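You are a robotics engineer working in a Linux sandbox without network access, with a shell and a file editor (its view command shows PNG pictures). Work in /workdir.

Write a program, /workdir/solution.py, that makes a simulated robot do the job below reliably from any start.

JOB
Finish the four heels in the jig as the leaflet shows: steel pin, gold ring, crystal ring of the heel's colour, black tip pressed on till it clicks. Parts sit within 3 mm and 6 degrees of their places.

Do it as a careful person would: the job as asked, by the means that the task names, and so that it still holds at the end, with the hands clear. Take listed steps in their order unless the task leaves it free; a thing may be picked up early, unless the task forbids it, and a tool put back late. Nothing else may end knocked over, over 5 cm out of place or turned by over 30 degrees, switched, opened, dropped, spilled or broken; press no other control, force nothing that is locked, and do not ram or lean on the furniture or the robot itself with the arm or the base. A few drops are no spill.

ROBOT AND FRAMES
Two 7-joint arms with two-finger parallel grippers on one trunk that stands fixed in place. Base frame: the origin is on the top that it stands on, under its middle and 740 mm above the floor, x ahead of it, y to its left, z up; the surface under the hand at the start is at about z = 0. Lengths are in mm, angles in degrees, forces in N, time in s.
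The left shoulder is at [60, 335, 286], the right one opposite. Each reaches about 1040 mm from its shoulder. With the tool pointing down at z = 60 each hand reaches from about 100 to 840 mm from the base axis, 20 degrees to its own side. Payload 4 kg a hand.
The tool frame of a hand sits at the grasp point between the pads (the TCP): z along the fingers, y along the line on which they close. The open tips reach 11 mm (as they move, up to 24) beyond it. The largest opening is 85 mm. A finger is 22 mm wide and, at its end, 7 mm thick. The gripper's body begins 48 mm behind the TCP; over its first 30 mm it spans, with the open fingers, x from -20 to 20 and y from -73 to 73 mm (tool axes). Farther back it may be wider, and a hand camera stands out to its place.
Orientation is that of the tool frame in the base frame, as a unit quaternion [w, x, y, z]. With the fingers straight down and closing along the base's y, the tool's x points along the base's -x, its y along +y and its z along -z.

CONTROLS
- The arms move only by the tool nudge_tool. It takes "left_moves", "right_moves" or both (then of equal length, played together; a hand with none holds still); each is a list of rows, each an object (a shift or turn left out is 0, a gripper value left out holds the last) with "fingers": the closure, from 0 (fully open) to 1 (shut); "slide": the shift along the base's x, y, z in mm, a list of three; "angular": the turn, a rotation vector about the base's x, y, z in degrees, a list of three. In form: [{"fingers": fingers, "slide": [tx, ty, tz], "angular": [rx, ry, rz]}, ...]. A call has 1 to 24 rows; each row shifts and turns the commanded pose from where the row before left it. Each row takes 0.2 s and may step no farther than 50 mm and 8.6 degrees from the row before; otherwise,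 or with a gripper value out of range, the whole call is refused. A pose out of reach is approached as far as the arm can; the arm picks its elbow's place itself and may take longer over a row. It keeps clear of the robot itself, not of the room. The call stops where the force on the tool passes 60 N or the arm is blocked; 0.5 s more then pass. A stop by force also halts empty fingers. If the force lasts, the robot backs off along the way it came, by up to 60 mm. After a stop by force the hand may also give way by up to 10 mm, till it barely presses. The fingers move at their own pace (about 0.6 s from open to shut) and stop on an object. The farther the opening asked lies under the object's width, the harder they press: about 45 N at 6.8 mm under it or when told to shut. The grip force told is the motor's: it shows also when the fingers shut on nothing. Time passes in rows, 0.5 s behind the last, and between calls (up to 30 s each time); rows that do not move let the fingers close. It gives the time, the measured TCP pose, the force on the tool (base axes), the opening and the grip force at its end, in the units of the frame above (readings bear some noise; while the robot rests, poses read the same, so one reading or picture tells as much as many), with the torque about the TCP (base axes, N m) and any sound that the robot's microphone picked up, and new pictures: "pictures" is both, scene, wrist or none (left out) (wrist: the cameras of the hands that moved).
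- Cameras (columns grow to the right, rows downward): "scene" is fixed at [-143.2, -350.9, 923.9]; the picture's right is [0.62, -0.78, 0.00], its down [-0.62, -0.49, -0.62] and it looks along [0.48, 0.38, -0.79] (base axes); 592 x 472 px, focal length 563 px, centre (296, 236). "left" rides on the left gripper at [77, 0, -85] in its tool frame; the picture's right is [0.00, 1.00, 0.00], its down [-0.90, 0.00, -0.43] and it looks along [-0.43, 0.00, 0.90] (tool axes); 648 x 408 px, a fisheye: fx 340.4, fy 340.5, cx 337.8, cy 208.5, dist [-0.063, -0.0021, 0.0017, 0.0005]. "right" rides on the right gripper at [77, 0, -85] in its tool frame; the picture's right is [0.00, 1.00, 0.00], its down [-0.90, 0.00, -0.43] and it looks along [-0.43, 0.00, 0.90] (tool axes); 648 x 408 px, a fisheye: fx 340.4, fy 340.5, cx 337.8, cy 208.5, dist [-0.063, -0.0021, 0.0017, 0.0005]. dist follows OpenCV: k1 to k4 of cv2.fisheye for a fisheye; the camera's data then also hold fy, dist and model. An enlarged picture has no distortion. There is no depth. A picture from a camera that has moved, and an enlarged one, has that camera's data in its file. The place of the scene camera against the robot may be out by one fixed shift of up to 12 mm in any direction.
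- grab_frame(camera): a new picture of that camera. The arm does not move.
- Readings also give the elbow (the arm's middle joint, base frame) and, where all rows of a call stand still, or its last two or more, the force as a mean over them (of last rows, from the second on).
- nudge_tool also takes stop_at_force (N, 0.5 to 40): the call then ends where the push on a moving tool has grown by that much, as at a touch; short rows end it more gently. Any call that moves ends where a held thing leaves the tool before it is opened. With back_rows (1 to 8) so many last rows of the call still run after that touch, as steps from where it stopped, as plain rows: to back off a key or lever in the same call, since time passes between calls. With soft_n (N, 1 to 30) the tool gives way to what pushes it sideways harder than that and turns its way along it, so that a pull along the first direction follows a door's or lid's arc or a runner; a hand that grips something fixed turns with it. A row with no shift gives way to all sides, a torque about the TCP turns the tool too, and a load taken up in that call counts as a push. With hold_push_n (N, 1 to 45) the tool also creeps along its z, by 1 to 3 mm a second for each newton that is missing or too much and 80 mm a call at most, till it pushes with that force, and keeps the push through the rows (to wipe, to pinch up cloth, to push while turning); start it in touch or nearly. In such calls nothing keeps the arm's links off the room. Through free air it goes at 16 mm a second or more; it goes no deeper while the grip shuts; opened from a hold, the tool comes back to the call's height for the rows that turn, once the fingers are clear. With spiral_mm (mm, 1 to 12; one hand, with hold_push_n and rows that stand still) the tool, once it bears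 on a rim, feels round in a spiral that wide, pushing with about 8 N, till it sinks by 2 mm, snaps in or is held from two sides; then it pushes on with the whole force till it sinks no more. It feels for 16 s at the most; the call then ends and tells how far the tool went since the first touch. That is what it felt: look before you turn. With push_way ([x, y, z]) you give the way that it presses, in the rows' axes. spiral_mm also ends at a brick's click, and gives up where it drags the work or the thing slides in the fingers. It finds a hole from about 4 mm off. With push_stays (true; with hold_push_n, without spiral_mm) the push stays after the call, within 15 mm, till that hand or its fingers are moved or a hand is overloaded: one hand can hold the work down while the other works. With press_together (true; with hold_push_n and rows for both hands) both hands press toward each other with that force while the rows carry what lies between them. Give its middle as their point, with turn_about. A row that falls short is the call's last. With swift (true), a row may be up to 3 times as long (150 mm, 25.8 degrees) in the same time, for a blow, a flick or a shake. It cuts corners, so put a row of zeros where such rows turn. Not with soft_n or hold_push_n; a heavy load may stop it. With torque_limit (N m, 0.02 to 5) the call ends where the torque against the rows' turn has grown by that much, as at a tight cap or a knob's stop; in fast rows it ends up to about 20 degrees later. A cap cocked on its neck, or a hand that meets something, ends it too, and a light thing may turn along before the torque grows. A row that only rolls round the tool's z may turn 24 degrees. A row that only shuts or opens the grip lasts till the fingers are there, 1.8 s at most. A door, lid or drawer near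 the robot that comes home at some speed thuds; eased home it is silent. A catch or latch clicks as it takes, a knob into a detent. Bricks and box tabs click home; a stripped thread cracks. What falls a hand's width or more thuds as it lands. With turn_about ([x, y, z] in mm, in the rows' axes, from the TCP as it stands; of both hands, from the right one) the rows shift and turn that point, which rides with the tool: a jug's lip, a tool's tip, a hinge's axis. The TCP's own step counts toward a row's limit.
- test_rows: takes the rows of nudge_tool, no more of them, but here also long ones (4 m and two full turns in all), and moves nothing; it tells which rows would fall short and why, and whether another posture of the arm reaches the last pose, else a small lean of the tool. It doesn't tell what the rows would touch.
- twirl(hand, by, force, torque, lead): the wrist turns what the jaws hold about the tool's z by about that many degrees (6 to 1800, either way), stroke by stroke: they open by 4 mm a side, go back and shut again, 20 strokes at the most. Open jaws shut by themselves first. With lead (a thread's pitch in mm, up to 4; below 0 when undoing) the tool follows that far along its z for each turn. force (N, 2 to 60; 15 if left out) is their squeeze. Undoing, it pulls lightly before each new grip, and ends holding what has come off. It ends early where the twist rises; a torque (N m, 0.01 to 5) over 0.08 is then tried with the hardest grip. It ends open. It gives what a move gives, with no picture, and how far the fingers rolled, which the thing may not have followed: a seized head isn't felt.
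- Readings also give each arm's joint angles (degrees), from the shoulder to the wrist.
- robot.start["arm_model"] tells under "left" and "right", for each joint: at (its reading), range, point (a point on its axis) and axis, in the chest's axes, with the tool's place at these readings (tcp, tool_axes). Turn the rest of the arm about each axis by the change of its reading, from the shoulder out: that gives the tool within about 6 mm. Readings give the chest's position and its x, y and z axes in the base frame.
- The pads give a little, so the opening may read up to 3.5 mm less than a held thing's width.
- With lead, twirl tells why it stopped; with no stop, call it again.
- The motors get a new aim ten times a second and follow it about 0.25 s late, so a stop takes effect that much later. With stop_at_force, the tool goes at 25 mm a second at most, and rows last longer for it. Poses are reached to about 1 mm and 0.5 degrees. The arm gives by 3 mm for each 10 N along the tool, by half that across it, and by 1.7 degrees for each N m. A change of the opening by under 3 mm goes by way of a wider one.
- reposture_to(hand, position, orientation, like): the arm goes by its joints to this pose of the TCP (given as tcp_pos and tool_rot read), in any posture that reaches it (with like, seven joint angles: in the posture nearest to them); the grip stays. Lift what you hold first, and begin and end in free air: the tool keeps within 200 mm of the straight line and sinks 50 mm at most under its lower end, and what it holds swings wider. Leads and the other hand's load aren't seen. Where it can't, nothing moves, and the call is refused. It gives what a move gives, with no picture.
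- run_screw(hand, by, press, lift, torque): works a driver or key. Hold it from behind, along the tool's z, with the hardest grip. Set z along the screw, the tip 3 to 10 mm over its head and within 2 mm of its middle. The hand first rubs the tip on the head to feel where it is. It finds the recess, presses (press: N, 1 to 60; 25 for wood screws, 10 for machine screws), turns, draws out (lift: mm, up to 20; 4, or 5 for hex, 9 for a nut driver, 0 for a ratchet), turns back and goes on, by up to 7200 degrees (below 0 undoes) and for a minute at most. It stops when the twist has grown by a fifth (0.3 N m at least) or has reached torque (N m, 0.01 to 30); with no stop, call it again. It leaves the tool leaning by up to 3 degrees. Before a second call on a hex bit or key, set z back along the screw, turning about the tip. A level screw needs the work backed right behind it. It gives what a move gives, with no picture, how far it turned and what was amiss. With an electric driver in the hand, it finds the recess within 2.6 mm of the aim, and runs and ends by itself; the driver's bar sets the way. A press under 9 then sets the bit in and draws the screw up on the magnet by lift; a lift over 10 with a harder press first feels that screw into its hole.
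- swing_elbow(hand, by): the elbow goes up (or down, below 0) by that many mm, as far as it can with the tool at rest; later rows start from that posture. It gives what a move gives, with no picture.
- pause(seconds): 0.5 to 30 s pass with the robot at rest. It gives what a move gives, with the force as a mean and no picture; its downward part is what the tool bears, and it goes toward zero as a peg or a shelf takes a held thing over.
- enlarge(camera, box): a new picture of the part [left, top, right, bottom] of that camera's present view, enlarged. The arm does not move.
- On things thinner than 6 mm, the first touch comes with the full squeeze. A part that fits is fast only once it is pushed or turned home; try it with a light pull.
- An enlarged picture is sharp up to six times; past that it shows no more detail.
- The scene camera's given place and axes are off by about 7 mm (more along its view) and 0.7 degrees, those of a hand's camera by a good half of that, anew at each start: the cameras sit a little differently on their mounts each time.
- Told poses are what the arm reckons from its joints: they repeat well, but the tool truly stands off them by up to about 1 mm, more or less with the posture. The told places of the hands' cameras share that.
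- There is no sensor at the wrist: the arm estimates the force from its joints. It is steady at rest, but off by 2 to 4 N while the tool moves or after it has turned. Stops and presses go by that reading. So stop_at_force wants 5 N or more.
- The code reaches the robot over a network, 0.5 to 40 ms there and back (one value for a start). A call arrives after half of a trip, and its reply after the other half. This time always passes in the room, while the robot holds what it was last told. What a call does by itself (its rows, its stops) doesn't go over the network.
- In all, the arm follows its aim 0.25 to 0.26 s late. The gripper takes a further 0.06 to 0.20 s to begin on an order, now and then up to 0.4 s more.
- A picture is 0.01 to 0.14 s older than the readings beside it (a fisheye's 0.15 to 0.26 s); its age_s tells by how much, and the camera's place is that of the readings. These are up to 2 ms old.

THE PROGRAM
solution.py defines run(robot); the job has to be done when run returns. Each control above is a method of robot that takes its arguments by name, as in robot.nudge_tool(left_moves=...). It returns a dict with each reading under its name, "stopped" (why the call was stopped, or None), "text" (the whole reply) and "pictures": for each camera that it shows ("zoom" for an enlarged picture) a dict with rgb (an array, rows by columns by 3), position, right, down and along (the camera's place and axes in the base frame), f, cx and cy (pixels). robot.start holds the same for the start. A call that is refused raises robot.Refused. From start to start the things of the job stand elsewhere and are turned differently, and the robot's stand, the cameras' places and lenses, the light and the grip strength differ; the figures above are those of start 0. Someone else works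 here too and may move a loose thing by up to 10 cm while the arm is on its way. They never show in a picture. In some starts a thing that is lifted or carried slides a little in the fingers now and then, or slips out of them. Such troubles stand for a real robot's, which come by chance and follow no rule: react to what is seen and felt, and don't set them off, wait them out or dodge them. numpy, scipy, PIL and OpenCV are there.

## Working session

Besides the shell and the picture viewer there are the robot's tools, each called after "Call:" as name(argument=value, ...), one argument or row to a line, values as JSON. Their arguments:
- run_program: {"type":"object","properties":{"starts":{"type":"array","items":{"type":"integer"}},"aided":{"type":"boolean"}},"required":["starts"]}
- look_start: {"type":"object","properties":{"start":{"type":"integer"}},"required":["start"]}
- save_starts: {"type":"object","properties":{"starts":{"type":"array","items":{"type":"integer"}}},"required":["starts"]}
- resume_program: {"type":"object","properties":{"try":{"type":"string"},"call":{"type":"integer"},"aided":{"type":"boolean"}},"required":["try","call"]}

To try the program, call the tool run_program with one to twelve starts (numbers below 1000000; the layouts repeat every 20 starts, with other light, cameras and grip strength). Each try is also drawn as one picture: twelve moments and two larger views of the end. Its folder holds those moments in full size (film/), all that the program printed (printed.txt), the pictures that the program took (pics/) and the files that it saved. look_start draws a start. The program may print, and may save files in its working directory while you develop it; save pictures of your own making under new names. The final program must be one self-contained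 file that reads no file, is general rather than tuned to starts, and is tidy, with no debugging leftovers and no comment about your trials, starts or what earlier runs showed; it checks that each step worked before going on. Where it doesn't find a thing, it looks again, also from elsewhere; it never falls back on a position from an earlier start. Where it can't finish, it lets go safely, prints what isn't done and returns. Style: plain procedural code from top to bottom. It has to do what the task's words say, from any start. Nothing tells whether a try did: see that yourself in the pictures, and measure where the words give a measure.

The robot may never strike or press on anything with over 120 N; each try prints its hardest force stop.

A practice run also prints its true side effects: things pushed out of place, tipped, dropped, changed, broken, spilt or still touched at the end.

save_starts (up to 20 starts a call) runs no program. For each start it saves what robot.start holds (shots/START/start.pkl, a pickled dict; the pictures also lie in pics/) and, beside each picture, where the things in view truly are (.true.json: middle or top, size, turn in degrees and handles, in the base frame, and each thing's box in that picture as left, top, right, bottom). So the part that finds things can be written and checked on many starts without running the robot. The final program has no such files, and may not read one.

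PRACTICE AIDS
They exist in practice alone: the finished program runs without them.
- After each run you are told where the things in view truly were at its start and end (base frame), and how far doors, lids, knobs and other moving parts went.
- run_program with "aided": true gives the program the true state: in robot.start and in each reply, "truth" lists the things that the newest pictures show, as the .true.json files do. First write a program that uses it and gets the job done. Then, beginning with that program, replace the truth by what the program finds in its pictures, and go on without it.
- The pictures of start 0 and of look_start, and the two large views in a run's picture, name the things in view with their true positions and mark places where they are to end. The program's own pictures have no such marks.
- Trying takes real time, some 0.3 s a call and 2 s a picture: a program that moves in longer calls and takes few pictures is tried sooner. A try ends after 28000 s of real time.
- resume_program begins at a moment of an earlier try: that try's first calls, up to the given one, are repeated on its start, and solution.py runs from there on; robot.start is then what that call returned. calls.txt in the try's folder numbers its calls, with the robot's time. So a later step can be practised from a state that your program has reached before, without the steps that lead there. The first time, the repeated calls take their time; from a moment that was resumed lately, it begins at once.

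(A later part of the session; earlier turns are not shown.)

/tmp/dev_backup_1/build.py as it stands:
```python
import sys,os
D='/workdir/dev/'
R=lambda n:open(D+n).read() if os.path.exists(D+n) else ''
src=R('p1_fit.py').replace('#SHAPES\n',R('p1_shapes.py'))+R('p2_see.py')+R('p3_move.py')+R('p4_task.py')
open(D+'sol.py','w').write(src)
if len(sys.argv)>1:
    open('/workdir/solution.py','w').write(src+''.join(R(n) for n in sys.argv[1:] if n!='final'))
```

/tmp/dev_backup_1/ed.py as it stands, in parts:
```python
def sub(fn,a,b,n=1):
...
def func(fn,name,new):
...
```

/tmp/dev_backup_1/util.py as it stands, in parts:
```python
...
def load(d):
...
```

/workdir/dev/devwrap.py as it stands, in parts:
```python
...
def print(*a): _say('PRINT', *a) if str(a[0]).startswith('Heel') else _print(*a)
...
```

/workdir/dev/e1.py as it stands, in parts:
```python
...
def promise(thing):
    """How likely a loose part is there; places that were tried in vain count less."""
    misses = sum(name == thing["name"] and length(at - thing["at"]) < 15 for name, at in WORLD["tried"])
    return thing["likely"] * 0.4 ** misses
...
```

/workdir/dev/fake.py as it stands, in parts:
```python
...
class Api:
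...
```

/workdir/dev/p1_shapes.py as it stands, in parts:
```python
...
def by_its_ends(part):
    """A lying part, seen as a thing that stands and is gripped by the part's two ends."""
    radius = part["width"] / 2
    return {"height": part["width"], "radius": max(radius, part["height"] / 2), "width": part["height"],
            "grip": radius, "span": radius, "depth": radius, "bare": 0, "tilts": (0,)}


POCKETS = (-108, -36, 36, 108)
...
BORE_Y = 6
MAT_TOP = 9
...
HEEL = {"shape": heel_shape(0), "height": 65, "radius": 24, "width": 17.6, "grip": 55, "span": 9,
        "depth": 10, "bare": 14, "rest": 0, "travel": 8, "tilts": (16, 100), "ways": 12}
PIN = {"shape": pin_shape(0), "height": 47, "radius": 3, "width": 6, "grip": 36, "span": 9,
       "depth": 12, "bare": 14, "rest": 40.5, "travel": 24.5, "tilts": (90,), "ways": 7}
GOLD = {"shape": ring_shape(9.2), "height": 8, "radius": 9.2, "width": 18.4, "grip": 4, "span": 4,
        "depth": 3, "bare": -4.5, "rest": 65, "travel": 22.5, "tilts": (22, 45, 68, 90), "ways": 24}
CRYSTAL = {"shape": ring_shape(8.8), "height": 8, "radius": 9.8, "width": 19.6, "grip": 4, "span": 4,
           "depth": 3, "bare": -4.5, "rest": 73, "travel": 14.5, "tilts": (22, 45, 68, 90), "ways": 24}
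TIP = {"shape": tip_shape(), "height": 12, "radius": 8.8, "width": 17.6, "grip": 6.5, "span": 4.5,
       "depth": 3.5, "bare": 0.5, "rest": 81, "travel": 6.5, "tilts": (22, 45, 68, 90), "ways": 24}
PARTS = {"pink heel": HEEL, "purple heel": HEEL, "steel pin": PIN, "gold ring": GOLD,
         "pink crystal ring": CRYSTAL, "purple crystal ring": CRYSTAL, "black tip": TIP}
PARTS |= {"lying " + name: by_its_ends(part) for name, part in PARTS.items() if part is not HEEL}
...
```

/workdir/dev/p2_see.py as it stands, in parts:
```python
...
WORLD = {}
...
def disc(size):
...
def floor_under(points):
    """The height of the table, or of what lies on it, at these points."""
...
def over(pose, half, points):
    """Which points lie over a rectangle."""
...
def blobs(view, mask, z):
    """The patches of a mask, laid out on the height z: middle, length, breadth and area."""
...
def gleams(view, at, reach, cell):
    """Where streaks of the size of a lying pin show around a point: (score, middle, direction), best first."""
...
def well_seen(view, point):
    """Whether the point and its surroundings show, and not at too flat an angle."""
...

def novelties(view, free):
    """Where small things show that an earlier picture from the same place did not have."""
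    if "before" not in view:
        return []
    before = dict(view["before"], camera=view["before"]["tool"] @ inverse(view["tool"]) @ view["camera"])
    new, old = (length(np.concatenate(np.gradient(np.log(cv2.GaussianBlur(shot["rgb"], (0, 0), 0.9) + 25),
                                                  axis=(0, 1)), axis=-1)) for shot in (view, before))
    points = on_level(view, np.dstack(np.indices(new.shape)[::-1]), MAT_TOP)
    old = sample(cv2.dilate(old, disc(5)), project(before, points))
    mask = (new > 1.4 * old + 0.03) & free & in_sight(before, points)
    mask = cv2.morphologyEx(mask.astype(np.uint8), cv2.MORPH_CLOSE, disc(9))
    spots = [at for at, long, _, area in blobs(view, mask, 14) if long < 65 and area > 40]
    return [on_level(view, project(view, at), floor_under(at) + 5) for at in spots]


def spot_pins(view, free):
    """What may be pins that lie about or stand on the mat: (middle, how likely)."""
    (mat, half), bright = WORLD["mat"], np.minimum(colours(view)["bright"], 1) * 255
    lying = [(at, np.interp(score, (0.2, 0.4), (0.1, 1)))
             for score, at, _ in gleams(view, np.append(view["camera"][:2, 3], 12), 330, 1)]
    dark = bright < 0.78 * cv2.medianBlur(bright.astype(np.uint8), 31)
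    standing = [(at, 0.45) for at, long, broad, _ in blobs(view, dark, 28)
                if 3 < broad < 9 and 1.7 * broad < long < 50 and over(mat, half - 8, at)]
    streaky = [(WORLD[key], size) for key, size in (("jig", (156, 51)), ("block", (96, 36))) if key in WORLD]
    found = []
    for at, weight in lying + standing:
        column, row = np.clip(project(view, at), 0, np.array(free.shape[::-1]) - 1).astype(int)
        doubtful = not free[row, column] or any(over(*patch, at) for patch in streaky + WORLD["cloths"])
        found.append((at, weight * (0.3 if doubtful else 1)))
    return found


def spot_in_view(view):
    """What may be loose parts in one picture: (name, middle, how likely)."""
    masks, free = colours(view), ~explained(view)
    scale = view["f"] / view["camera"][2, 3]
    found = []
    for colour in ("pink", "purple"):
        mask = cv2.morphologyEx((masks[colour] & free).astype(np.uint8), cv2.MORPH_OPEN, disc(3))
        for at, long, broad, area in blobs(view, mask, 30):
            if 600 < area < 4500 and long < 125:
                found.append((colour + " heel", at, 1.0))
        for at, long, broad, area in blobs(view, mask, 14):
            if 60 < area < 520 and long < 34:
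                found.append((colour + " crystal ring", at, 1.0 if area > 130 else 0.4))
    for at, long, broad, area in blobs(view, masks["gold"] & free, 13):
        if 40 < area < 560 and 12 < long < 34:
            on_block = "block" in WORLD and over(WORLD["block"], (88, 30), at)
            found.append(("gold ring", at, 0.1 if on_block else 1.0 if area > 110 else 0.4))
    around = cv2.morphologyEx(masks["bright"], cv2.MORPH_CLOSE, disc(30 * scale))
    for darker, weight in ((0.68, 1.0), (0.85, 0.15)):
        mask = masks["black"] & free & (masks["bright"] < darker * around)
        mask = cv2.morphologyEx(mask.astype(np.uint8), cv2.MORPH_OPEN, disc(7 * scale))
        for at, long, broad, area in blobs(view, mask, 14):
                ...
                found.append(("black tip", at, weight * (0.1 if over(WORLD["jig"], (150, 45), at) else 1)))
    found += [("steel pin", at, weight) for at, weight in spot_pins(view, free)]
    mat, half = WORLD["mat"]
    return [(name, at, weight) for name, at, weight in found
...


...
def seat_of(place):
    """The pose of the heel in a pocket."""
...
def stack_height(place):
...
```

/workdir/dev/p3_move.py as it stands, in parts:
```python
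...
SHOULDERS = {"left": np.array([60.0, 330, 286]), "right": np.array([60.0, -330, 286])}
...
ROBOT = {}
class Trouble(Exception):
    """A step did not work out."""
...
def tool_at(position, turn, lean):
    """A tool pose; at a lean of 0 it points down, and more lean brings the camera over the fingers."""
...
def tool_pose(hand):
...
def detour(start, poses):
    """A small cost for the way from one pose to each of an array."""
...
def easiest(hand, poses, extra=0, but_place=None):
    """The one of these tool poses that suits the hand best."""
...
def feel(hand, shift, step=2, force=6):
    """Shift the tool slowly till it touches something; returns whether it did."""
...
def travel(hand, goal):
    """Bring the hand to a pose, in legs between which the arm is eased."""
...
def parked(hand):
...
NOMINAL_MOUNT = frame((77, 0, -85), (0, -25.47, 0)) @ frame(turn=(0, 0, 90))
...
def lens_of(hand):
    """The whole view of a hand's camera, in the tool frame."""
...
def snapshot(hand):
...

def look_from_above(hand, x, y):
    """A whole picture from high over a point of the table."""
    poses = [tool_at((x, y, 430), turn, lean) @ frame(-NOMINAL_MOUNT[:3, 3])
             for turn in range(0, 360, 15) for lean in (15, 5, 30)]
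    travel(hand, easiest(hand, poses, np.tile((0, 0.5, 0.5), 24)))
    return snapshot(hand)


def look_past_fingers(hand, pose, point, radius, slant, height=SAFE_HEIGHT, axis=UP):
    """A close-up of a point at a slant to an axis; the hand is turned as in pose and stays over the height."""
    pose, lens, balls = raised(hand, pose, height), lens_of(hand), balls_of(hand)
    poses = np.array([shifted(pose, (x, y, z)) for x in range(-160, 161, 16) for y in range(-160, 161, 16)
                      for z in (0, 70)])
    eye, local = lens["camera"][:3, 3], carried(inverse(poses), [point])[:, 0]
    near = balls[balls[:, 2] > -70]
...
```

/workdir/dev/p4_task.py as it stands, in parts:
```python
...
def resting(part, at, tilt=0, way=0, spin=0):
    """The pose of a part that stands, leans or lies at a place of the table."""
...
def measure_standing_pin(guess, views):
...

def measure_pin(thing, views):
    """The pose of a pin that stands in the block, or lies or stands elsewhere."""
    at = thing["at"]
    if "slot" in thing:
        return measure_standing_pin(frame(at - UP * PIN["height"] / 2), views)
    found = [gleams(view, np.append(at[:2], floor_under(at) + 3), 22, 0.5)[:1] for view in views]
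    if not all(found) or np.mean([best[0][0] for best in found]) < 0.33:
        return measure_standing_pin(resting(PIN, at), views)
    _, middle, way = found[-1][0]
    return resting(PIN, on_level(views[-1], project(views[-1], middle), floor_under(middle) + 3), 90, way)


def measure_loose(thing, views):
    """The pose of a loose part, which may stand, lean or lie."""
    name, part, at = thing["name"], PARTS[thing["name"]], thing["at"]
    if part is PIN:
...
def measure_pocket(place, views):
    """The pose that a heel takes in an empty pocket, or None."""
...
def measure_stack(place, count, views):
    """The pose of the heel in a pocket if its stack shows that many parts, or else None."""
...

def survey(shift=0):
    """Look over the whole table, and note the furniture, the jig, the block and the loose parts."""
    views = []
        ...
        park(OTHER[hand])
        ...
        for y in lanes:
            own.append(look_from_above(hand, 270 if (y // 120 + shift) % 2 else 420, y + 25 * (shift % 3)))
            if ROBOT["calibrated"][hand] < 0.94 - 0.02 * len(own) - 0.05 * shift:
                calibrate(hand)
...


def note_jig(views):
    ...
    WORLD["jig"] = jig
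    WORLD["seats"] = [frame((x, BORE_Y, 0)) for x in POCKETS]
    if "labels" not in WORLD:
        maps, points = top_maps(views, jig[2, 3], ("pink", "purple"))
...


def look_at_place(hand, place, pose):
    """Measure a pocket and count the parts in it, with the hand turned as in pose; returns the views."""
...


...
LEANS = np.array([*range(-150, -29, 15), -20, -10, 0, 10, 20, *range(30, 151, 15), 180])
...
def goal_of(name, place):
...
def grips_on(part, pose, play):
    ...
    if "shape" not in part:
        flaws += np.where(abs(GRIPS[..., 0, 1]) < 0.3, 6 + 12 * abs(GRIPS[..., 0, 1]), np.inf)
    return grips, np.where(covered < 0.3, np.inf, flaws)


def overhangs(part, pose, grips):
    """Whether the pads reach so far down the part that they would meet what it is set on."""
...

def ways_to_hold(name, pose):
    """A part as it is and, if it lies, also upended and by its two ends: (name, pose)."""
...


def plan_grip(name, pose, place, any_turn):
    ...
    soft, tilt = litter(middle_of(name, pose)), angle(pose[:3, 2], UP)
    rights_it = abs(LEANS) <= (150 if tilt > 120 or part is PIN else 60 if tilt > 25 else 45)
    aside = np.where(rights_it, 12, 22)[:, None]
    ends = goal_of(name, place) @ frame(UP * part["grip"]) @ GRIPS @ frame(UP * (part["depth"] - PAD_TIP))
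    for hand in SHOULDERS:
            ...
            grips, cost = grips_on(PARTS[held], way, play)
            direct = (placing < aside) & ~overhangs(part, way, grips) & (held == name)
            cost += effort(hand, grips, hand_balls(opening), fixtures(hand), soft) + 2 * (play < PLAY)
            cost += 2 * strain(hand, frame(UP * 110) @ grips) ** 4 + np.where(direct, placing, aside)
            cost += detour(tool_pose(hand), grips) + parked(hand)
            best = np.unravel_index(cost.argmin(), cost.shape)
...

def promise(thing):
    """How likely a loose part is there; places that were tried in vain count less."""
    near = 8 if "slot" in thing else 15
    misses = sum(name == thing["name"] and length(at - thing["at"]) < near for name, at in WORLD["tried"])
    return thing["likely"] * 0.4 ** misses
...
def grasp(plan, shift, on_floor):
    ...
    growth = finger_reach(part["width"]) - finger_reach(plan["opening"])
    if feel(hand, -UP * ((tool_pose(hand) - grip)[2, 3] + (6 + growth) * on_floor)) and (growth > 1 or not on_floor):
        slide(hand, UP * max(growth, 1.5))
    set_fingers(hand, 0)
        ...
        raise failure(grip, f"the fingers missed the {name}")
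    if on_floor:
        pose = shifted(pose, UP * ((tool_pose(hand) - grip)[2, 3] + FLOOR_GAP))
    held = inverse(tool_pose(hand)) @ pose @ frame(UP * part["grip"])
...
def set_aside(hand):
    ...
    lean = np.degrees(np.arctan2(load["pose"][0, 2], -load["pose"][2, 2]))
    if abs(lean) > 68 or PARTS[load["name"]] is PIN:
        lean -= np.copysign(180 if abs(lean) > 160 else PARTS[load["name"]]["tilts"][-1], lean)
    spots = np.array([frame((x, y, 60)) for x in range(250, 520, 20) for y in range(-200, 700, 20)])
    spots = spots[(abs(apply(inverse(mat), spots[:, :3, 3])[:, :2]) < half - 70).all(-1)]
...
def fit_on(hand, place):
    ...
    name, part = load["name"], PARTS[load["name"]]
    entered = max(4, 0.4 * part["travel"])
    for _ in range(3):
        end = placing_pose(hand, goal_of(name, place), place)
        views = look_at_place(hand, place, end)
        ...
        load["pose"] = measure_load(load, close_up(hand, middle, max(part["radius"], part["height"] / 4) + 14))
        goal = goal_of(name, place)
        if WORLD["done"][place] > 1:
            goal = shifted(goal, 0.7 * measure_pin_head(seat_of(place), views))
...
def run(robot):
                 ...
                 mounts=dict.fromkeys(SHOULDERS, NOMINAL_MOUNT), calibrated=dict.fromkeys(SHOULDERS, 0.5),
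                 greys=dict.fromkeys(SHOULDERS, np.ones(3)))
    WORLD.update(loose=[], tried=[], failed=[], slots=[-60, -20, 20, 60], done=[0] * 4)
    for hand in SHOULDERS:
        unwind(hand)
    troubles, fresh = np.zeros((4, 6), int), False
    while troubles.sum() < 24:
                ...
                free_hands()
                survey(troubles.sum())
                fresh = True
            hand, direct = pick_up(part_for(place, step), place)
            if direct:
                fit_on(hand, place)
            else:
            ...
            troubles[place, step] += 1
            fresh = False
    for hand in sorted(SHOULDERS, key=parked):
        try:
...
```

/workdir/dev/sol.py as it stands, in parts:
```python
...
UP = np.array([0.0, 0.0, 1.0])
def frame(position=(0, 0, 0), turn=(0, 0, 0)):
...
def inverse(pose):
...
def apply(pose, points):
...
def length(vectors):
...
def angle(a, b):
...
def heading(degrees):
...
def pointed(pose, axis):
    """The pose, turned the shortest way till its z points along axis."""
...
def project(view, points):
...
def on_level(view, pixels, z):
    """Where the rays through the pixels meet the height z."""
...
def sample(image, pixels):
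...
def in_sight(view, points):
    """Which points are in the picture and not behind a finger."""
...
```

```bash
cd /workdir/dev; cat > /tmp/x.py <<'E'
import sys; sys.path.insert(0,'/workdir/dev')
from ed import *
F='p2_see.py'
func(F,'novelties','''
def edge_strength(view):
    level = np.log(cv2.GaussianBlur(view["rgb"], (0, 0), 0.9) + 25)
    return length(np.concatenate(np.gradient(level, axis=(0, 1)), axis=-1))


def novelties(view, free):
    """Where small things show that an earlier picture from the same place did not have."""
    if "before" not in view:
        return []
    before = dict(view["before"], camera=view["before"]["tool"] @ inverse(view["tool"]) @ view["camera"])
    points = on_level(view, np.dstack(np.indices(free.shape)[::-1]), MAT_TOP)
    old = sample(cv2.dilate(edge_strength(before), disc(5)), project(before, points))
    mask = (edge_strength(view) > 1.4 * old + 0.03) & free
    mask = cv2.morphologyEx(mask.astype(np.uint8), cv2.MORPH_CLOSE, disc(9))
    spots = [at for at, long, _, area in blobs(view, mask, 14) if 16 < long < 70 and area > 50]
    return [on_level(view, project(view, at), floor_under(at) + 5) for at in spots if well_seen(before, at)]
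''')
func(F,'spot_pins','''
def is_trim(middle, way):
    """Whether a streak belongs to a pocket's rim, the line round the mat or the print on the cloth."""
    mat, half = WORLD["mat"]
    inset = (half - abs(apply(inverse(mat), middle + np.outer((-15, 15), heading(way)))[:, :2])).min(-1)
    pockets = [(seat_of(place) @ frame((0, -2, 0)), (27, 27)) for place in range(4)]
    on_line = np.ptp(inset) < 3.5 and abs(inset.mean() - 7.5) < 4.5
    return on_line or any(over(*patch, middle) for patch in pockets + WORLD["cloths"])
''')
sub(F,'''    found += [("steel pin", at, weight) for at, weight in spot_pins(view, free)]
''','''    for at in novelties(view, free):
        alike = {name for name, other, _ in found if length((other - at)[:2]) < PARTS[name]["radius"] + 6}
        found += [(name, at, 0.65 if name in alike else 0.15) for name in PARTS if name.startswith(SMALL_PARTS)]
        found.append(("steel pin", at, 0.3 if alike else 0.75))
    streaky = [(WORLD[key], size) for key, size in (("jig", (156, 51)), ("block", (96, 36))) if key in WORLD]
    for score, at, way in gleams(view, np.append(view["camera"][:2, 3], 12), 330, 1):
        if sample(free * 1.0, project(view, [at]))[0] and not is_trim(at, way):
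            doubt = 0.3 if any(over(*patch, at) for patch in streaky) else 1
            found.append(("steel pin", at, np.interp(score, (0.2, 0.4), (0.03, 0.3)) * doubt))
''')
sub(F,'for name in PARTS if name.startswith(SMALL_PARTS)]','for name in SMALL_PARTS]')
sub('p1_shapes.py','''PARTS = {"pink heel": HEEL, "purple heel": HEEL, "steel pin": PIN, "gold ring": GOLD,
         "pink crystal ring": CRYSTAL, "purple crystal ring": CRYSTAL, "black tip": TIP}''','''SMALL_PARTS = {"gold ring": GOLD, "pink crystal ring": CRYSTAL, "purple crystal ring": CRYSTAL, "black tip": TIP}
PARTS = {"pink heel": HEEL, "purple heel": HEEL, "steel pin": PIN} | SMALL_PARTS''')
F='p3_move.py'
func(F,'look_from_above','''
def look_from_above(hand, x, y):
    """A whole picture from high over a point of the table, with the first one from there under "before"."""
    before, lens = ROBOT["overviews"].get((hand, x, y)), lens_of(hand)
    if before:
        travel(hand, before["tool"])
        return dict(snapshot(hand), before=before)
    poses = [tool_at((x, y, 430), turn, lean) @ frame(-NOMINAL_MOUNT[:3, 3])
             for turn in range(0, 360, 15) for lean in (15, 5, 30)]
    strip = [(ahead, y + side, 0) for ahead in range(40, 780, 60) for side in (-150, 0, 150)]
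    hidden = [1 - in_sight(dict(lens, tool=pose, camera=pose @ lens["camera"]), strip).mean() for pose in poses]
    travel(hand, easiest(hand, poses, 10 * np.array(hidden) + np.tile((0, 0.5, 0.5), 24)))
    return ROBOT["overviews"].setdefault((hand, x, y), snapshot(hand))
''')
F='p4_task.py'
func(F,'measure_pin','''
def measure_pin(thing, views):
    """The pose of a pin that stands in the block, or lies or stands elsewhere."""
    at = thing["at"]
    if "slot" in thing:
        return measure_standing_pin(frame(at - UP * PIN["height"] / 2), views)
    slanted, upright = (gleams(view, np.append(at[:2], floor_under(at) + 3), 26, 0.5) for view in views)
    for score, middle, way in upright:
        second = max([other for other, there, _ in slanted if length(there - middle) < 16], default=0.15)
        if score + second > 0.66 and not is_trim(middle, way):
            z = floor_under(middle + np.outer((-6, 0, 6), heading(way))).max() + PIN["radius"]
            middle = on_level(views[-1], project(views[-1], middle), z)
            return frame(middle, UP * way) @ frame(turn=(0, 90, 0)) @ frame(-UP * PIN["height"] / 2)
    return measure_standing_pin(resting(PIN, at), views)
''')
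sub(F,'def survey(shift=0):','def survey(elsewhere):')
sub(F,'''            own.append(look_from_above(hand, 270 if (y // 120 + shift) % 2 else 420, y + 25 * (shift % 3)))
            if ROBOT["calibrated"][hand] < 0.94 - 0.02 * len(own) - 0.05 * shift:''','''            own.append(look_from_above(hand, 270 if (y // 120 + elsewhere) % 2 else 420, y + 30 * elsewhere))
            if "before" not in own[-1] and ROBOT["calibrated"][hand] < 0.94 - 0.02 * len(own):''')
sub(F,'''    WORLD["seats"] = [frame((x, BORE_Y, 0)) for x in POCKETS]
''','''    WORLD["seats"] = [pointed(frame((x, BORE_Y, seat[2, 3])), seat[:3, 2]) for x, seat in zip(POCKETS, WORLD["seats"])]
''')
sub(F,'done=[0] * 4)','done=[0] * 4, seats=[frame()] * 4)')
sub(F,'greys=dict.fromkeys(SHOULDERS, np.ones(3)))','greys=dict.fromkeys(SHOULDERS, np.ones(3)), overviews={})')
func(F,'look_at_place','''
def note_seat(place, count, seat):
    """Note a pocket's pose and how many parts it holds; an empty one also tells where its empty neighbours are."""
    WORLD["done"][place] = count
    for other, x in enumerate(POCKETS):
        if other == place or abs(other - place) == 1 and count == WORLD["done"][other] == 0:
            WORLD["seats"][other] = inverse(WORLD["jig"]) @ seat @ frame((x - POCKETS[place], 0, 0))


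def look_at_place(hand, place, pose):
    """Measure a pocket and count the parts in it, with the hand turned as in pose; returns the views."""
    done, upright = WORLD["done"][place], pointed(pose, -UP)
    for attempt, (turned, slant) in enumerate(((pose, 33), (upright, 40), (pose, 25), (upright, 30))):
        top = apply(seat_of(place), UP * stack_height(place))
        point, radius = (top - 14 * UP, 32) if done else (apply(seat_of(place), (0, -10, 4)), 50)
        views = [look_past_fingers(hand, turned, point, radius, slant),
                 look_past_fingers(hand, turned, point, radius * 0.8, 5, top[2] + 15)]
        for count in [done + 1] * (0 < done < 5) + [done] + [done - 1] * (done > 1 and attempt > 0):
            seat = measure_stack(place, count, views) if count else measure_pocket(place, views)
            if seat is not None:
                note_seat(place, count, seat)
                if count != done:
                    raise Trouble(f"pocket {place + 1} holds {count} parts, not {done}")
                return views
        x, y = WORLD["jig"][:2, 3]
        note_jig([look_from_above(hand, np.clip(x + side, 250, 450), y + side) for side in (-50, 50)])
    if done == 1:
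        WORLD["done"][place] = 0
    raise Trouble(f"pocket {place + 1} does not show as it should")
''')
sub(F,'def ways_to_hold(name, pose):','''def tilt_on_mat(part, lean):
    """The least tilt at which a part that is held at this lean can be put on the mat."""
    if part is HEEL and -64 < lean < 83:
        return 0
    return next(tilt for tilt in (0, part["tilts"][-1], -part["tilts"][-1], 180, -180) if -38 < lean - tilt < 68)


def ways_to_hold(name, pose):''')
sub('p1_shapes.py','"bare": 0, "tilts": (0,)}','"bare": 0, "tilts": (90,)}')
sub(F,'''    rights_it = abs(LEANS) <= (150 if tilt > 120 or part is PIN else 60 if tilt > 25 else 45)
    aside = np.where(rights_it, 12, 22)[:, None]
''','''    left_at = np.abs([tilt_on_mat(part, lean) for lean in LEANS])
    aside = np.where(left_at == 90 if part is PIN else left_at <= max(tilt - 30, 0), 12, 22)[:, None]
    handy = (abs(LEANS)[:, None] <= (105 if part is PIN else 60)) & (part is not HEEL or tilt < 45)
''')
sub(F,'''            direct = (placing < aside) & ~overhangs(part, way, grips) & (held == name)
''','''            direct = handy & (placing < aside) & ~overhangs(part, way, grips) & (held == name)
            cost += np.where(direct, placing, aside) if held == name else np.where(left_at, 30, 18)[:, None]
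''')
sub(F,''' @ grips) ** 4 + np.where(direct, placing, aside)
            cost += detour(tool_pose(hand), grips) + parked(hand)''',''' @ grips) ** 4 + detour(tool_pose(hand), grips) + parked(hand)''')
sub(F,'< 0.3, 6 + 12 * abs(','< 0.3, 12 * abs(')
sub(F,'''    if abs(lean) > 68 or PARTS[load["name"]] is PIN:
        lean -= np.copysign(180 if abs(lean) > 160 else PARTS[load["name"]]["tilts"][-1], lean)
''','''    lean -= tilt_on_mat(PARTS[load["name"]], lean)
''')
sub(F,'''    if feel(hand, -UP * ((tool_pose(hand) - grip)[2, 3] + (6 + growth) * on_floor)) and (growth > 1 or not on_floor):
''','''    touched = feel(hand, -UP * ((tool_pose(hand) - grip)[2, 3] + (6 + growth) * on_floor))
    if touched and (growth > 1 or not on_floor):
''')
sub(F,'''    if on_floor:
''','''    if touched and on_floor:
''')
sub(F,'''    entered = max(4, 0.4 * part["travel"])
    for _ in range(3):
''','''    entered = 2.5 if part is HEEL else max(4, 0.4 * part["travel"])
    for spin in (0, 5, -5):
''')
sub(F,'''        goal = goal_of(name, place)
        if WORLD''','''        goal = goal_of(name, place) @ frame(turn=UP * spin)
        if WORLD''')
sub(F,'troubles, fresh = np.zeros((4, 6), int), False','troubles, in_a_row, fresh = np.zeros((4, 6), int), 0, False')
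sub(F,'survey(troubles.sum())','survey(in_a_row > 0 and in_a_row % 2 == 0)')
sub(F,'''            if direct:
                fit_on''','''            in_a_row = 0
            if direct:
                fit_on''')
sub(F,'''            fresh = False
''','''            in_a_row, fresh = in_a_row + 1, False
''')
sub(F,'''    near = 8 if "slot" in thing else 15
    misses = sum(name == thing["name"] and length(at - thing["at"]) < near for''','''    misses = sum(name == thing["name"] and length(at - thing["at"]) < 15 for''')
E
python3 /tmp/x.py; python3 build.py; cat > g3.py <<'E'
import sys;sys.argv=sys.argv[:1]
from fake import *
ims=[]
for st in (1,3,13,15):
    api=Api(st);WORLD.clear();got=[]
    def furn(V): got.append(V);raise StopIteration
    S.spot_furniture=furn;S.calibrate=lambda h:None;S.grey_of=lambda v:1;S.ease_arm=lambda h:None
    try: S.run(api)
    except StopIteration: pass
    t=api.t
    try: S.survey(True)
    except StopIteration: pass
    for V in got:
        x,y=np.meshgrid(np.arange(780,0,-60.),np.arange(1000,-600,-40.),indexing='ij');n=np.array([[sum(well_seen(v,np.array([a,b,9])) for v in V) for a,b in zip(*r)] for r in zip(x,y)])
        print(st,int(t),api.worst,[(int(np.degrees(np.arctan2(-v['tool'][0,1],v['tool'][1,1]))),int(round(angle(v['tool'][:3,2],-UP)))) for v in V],(n==0).sum(),(n==1).sum())
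        if st==1 and V is got[0]: print('\n'.join(''.join(map(str,r)) for r in n))
E
python3 g3.py
```

```text
1 45 0 [(-90, 15), (-90, 15), (-90, 15), (-90, 15), (-90, 15), (-90, 15), (-90, 15), (-90, 15), (-90, 15), (90, 15), (90, 15)] 9 54
0111111222222222222122222222222211111000
0122222333333333333333333333333322222100
1122333344443344343334443344544333221111
1122333344433346553334543345654333211112
1112233334344446565555454445453333222222
1112233323345444544554444455443322222221
1112223333346665556664445554433332233331
1112223334446666766665545554433333333332
1112223334445657776655555544443333333322
1122223344434557764434544444444333322212
1122223344445565554444444453334333332221
1122223343346564345453345453334332233220
1222233433345443333343344454344422222110
1 45 0 [(-90, 15), (-90, 15), (-90, 15), (-89, 15), (-90, 15), (-90, 15), (-90, 15), (-90, 15), (-90, 15), (-90, 15), (89, 15)] 4 54
3 45 0 [(-90, 15), (-90, 15), (-90, 15), (-90, 15), (-90, 15), (-90, 15), (-90, 15), (-90, 15), (-90, 15), (89, 15), (89, 15)] 9 54
3 45 0 [(-90, 15), (-90, 15), (-90, 15), (-89, 15), (-90, 15), (-89, 15), (-90, 15), (-89, 15), (-90, 15), (-89, 15), (89, 15)] 4 54
13 49 0 [(-90, 15), (-90, 15), (-90, 15), (-90, 15), (-89, 15), (-90, 15), (-89, 15), (-90, 15), (-89, 15), (89, 15), (90, 15)] 9 54
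13 49 0 [(-90, 15), (-90, 15), (-90, 15), (-90, 15), (-89, 15), (-90, 15), (-89, 15), (-90, 15), (-89, 15), (-90, 15), (89, 15)] 4 54
15 49 0 [(-90, 15), (-89, 15), (-90, 15), (-89, 15), (-89, 15), (-89, 15), (-89, 15), (-89, 15), (-89, 15), (90, 15), (90, 15)] 9 54
15 49 0 [(-90, 15), (-90, 15), (-90, 15), (-89, 15), (-89, 15), (-89, 15), (-89, 15), (-89, 15), (-89, 15), (-89, 15), (90, 15)] 4 54
```

```bash
cd /workdir/dev; ls; wc -l p*.py; ls /workdir; cat build.py
```

```text
L.sh
a1.py
a2.py
a3.py
a4.py
a5.py
a6.py
a7.py
a8.py
a9.py
b1.py
b2.py
b3.py
b4.py
b5.py
b6.py
b7.py
b8.py
b9.py
base0.py
build.py
c1.py
c2.py
c3.py
c4.py
c5.py
c6.py
c7.py
c8.py
c9.py
cal0.npy
cal10.npy
cal11.npy
chaos.py
d1.py
d2.py
d3.py
d4.py
d5.py
d6.py
d7.py
d8.py
devwrap.py
e1.py
e2.py
e3.py
e4.py
e5.py
e6.py
ed.py
ev.py
f1.txt
f2.txt
fake.py
g1.py
g2.py
g3.py
h1.py
h2.py
h3.py
heelc.pkl
layouts.py
mount0.pkl
mount1.pkl
mount10.pkl
mount11.pkl
mount14.pkl
mount15.pkl
mount18.pkl
mount19.pkl
mount2.pkl
mount4.pkl
mount5.pkl
mount9.pkl
mp.py
p1_fit.py
p1_shapes.py
p2_see.py
p3_move.py
p4_task.py
res.py
rp.py
smoke.py
sol.py
st.py
t1.py
util.py
v1.py
  328 p1_fit.py
  142 p1_shapes.py
  298 p2_see.py
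  450 p3_move.py
  564 p4_task.py
 1782 total
dev
pics
runs
shots
solution.py
start0
import sys,os
D='/workdir/dev/'
R=lambda n:open(D+n).read() if os.path.exists(D+n) else ''
src=R('p1_fit.py').replace('#SHAPES\n',R('p1_shapes.py'))+R('p2_see.py')+R('p3_move.py')+R('p4_task.py')
open(D+'sol.py','w').write(src)
if len(sys.argv)>1:
    open('/workdir/solution.py','w').write(src+''.join(R(n) for n in sys.argv[1:] if n!='final'))
```

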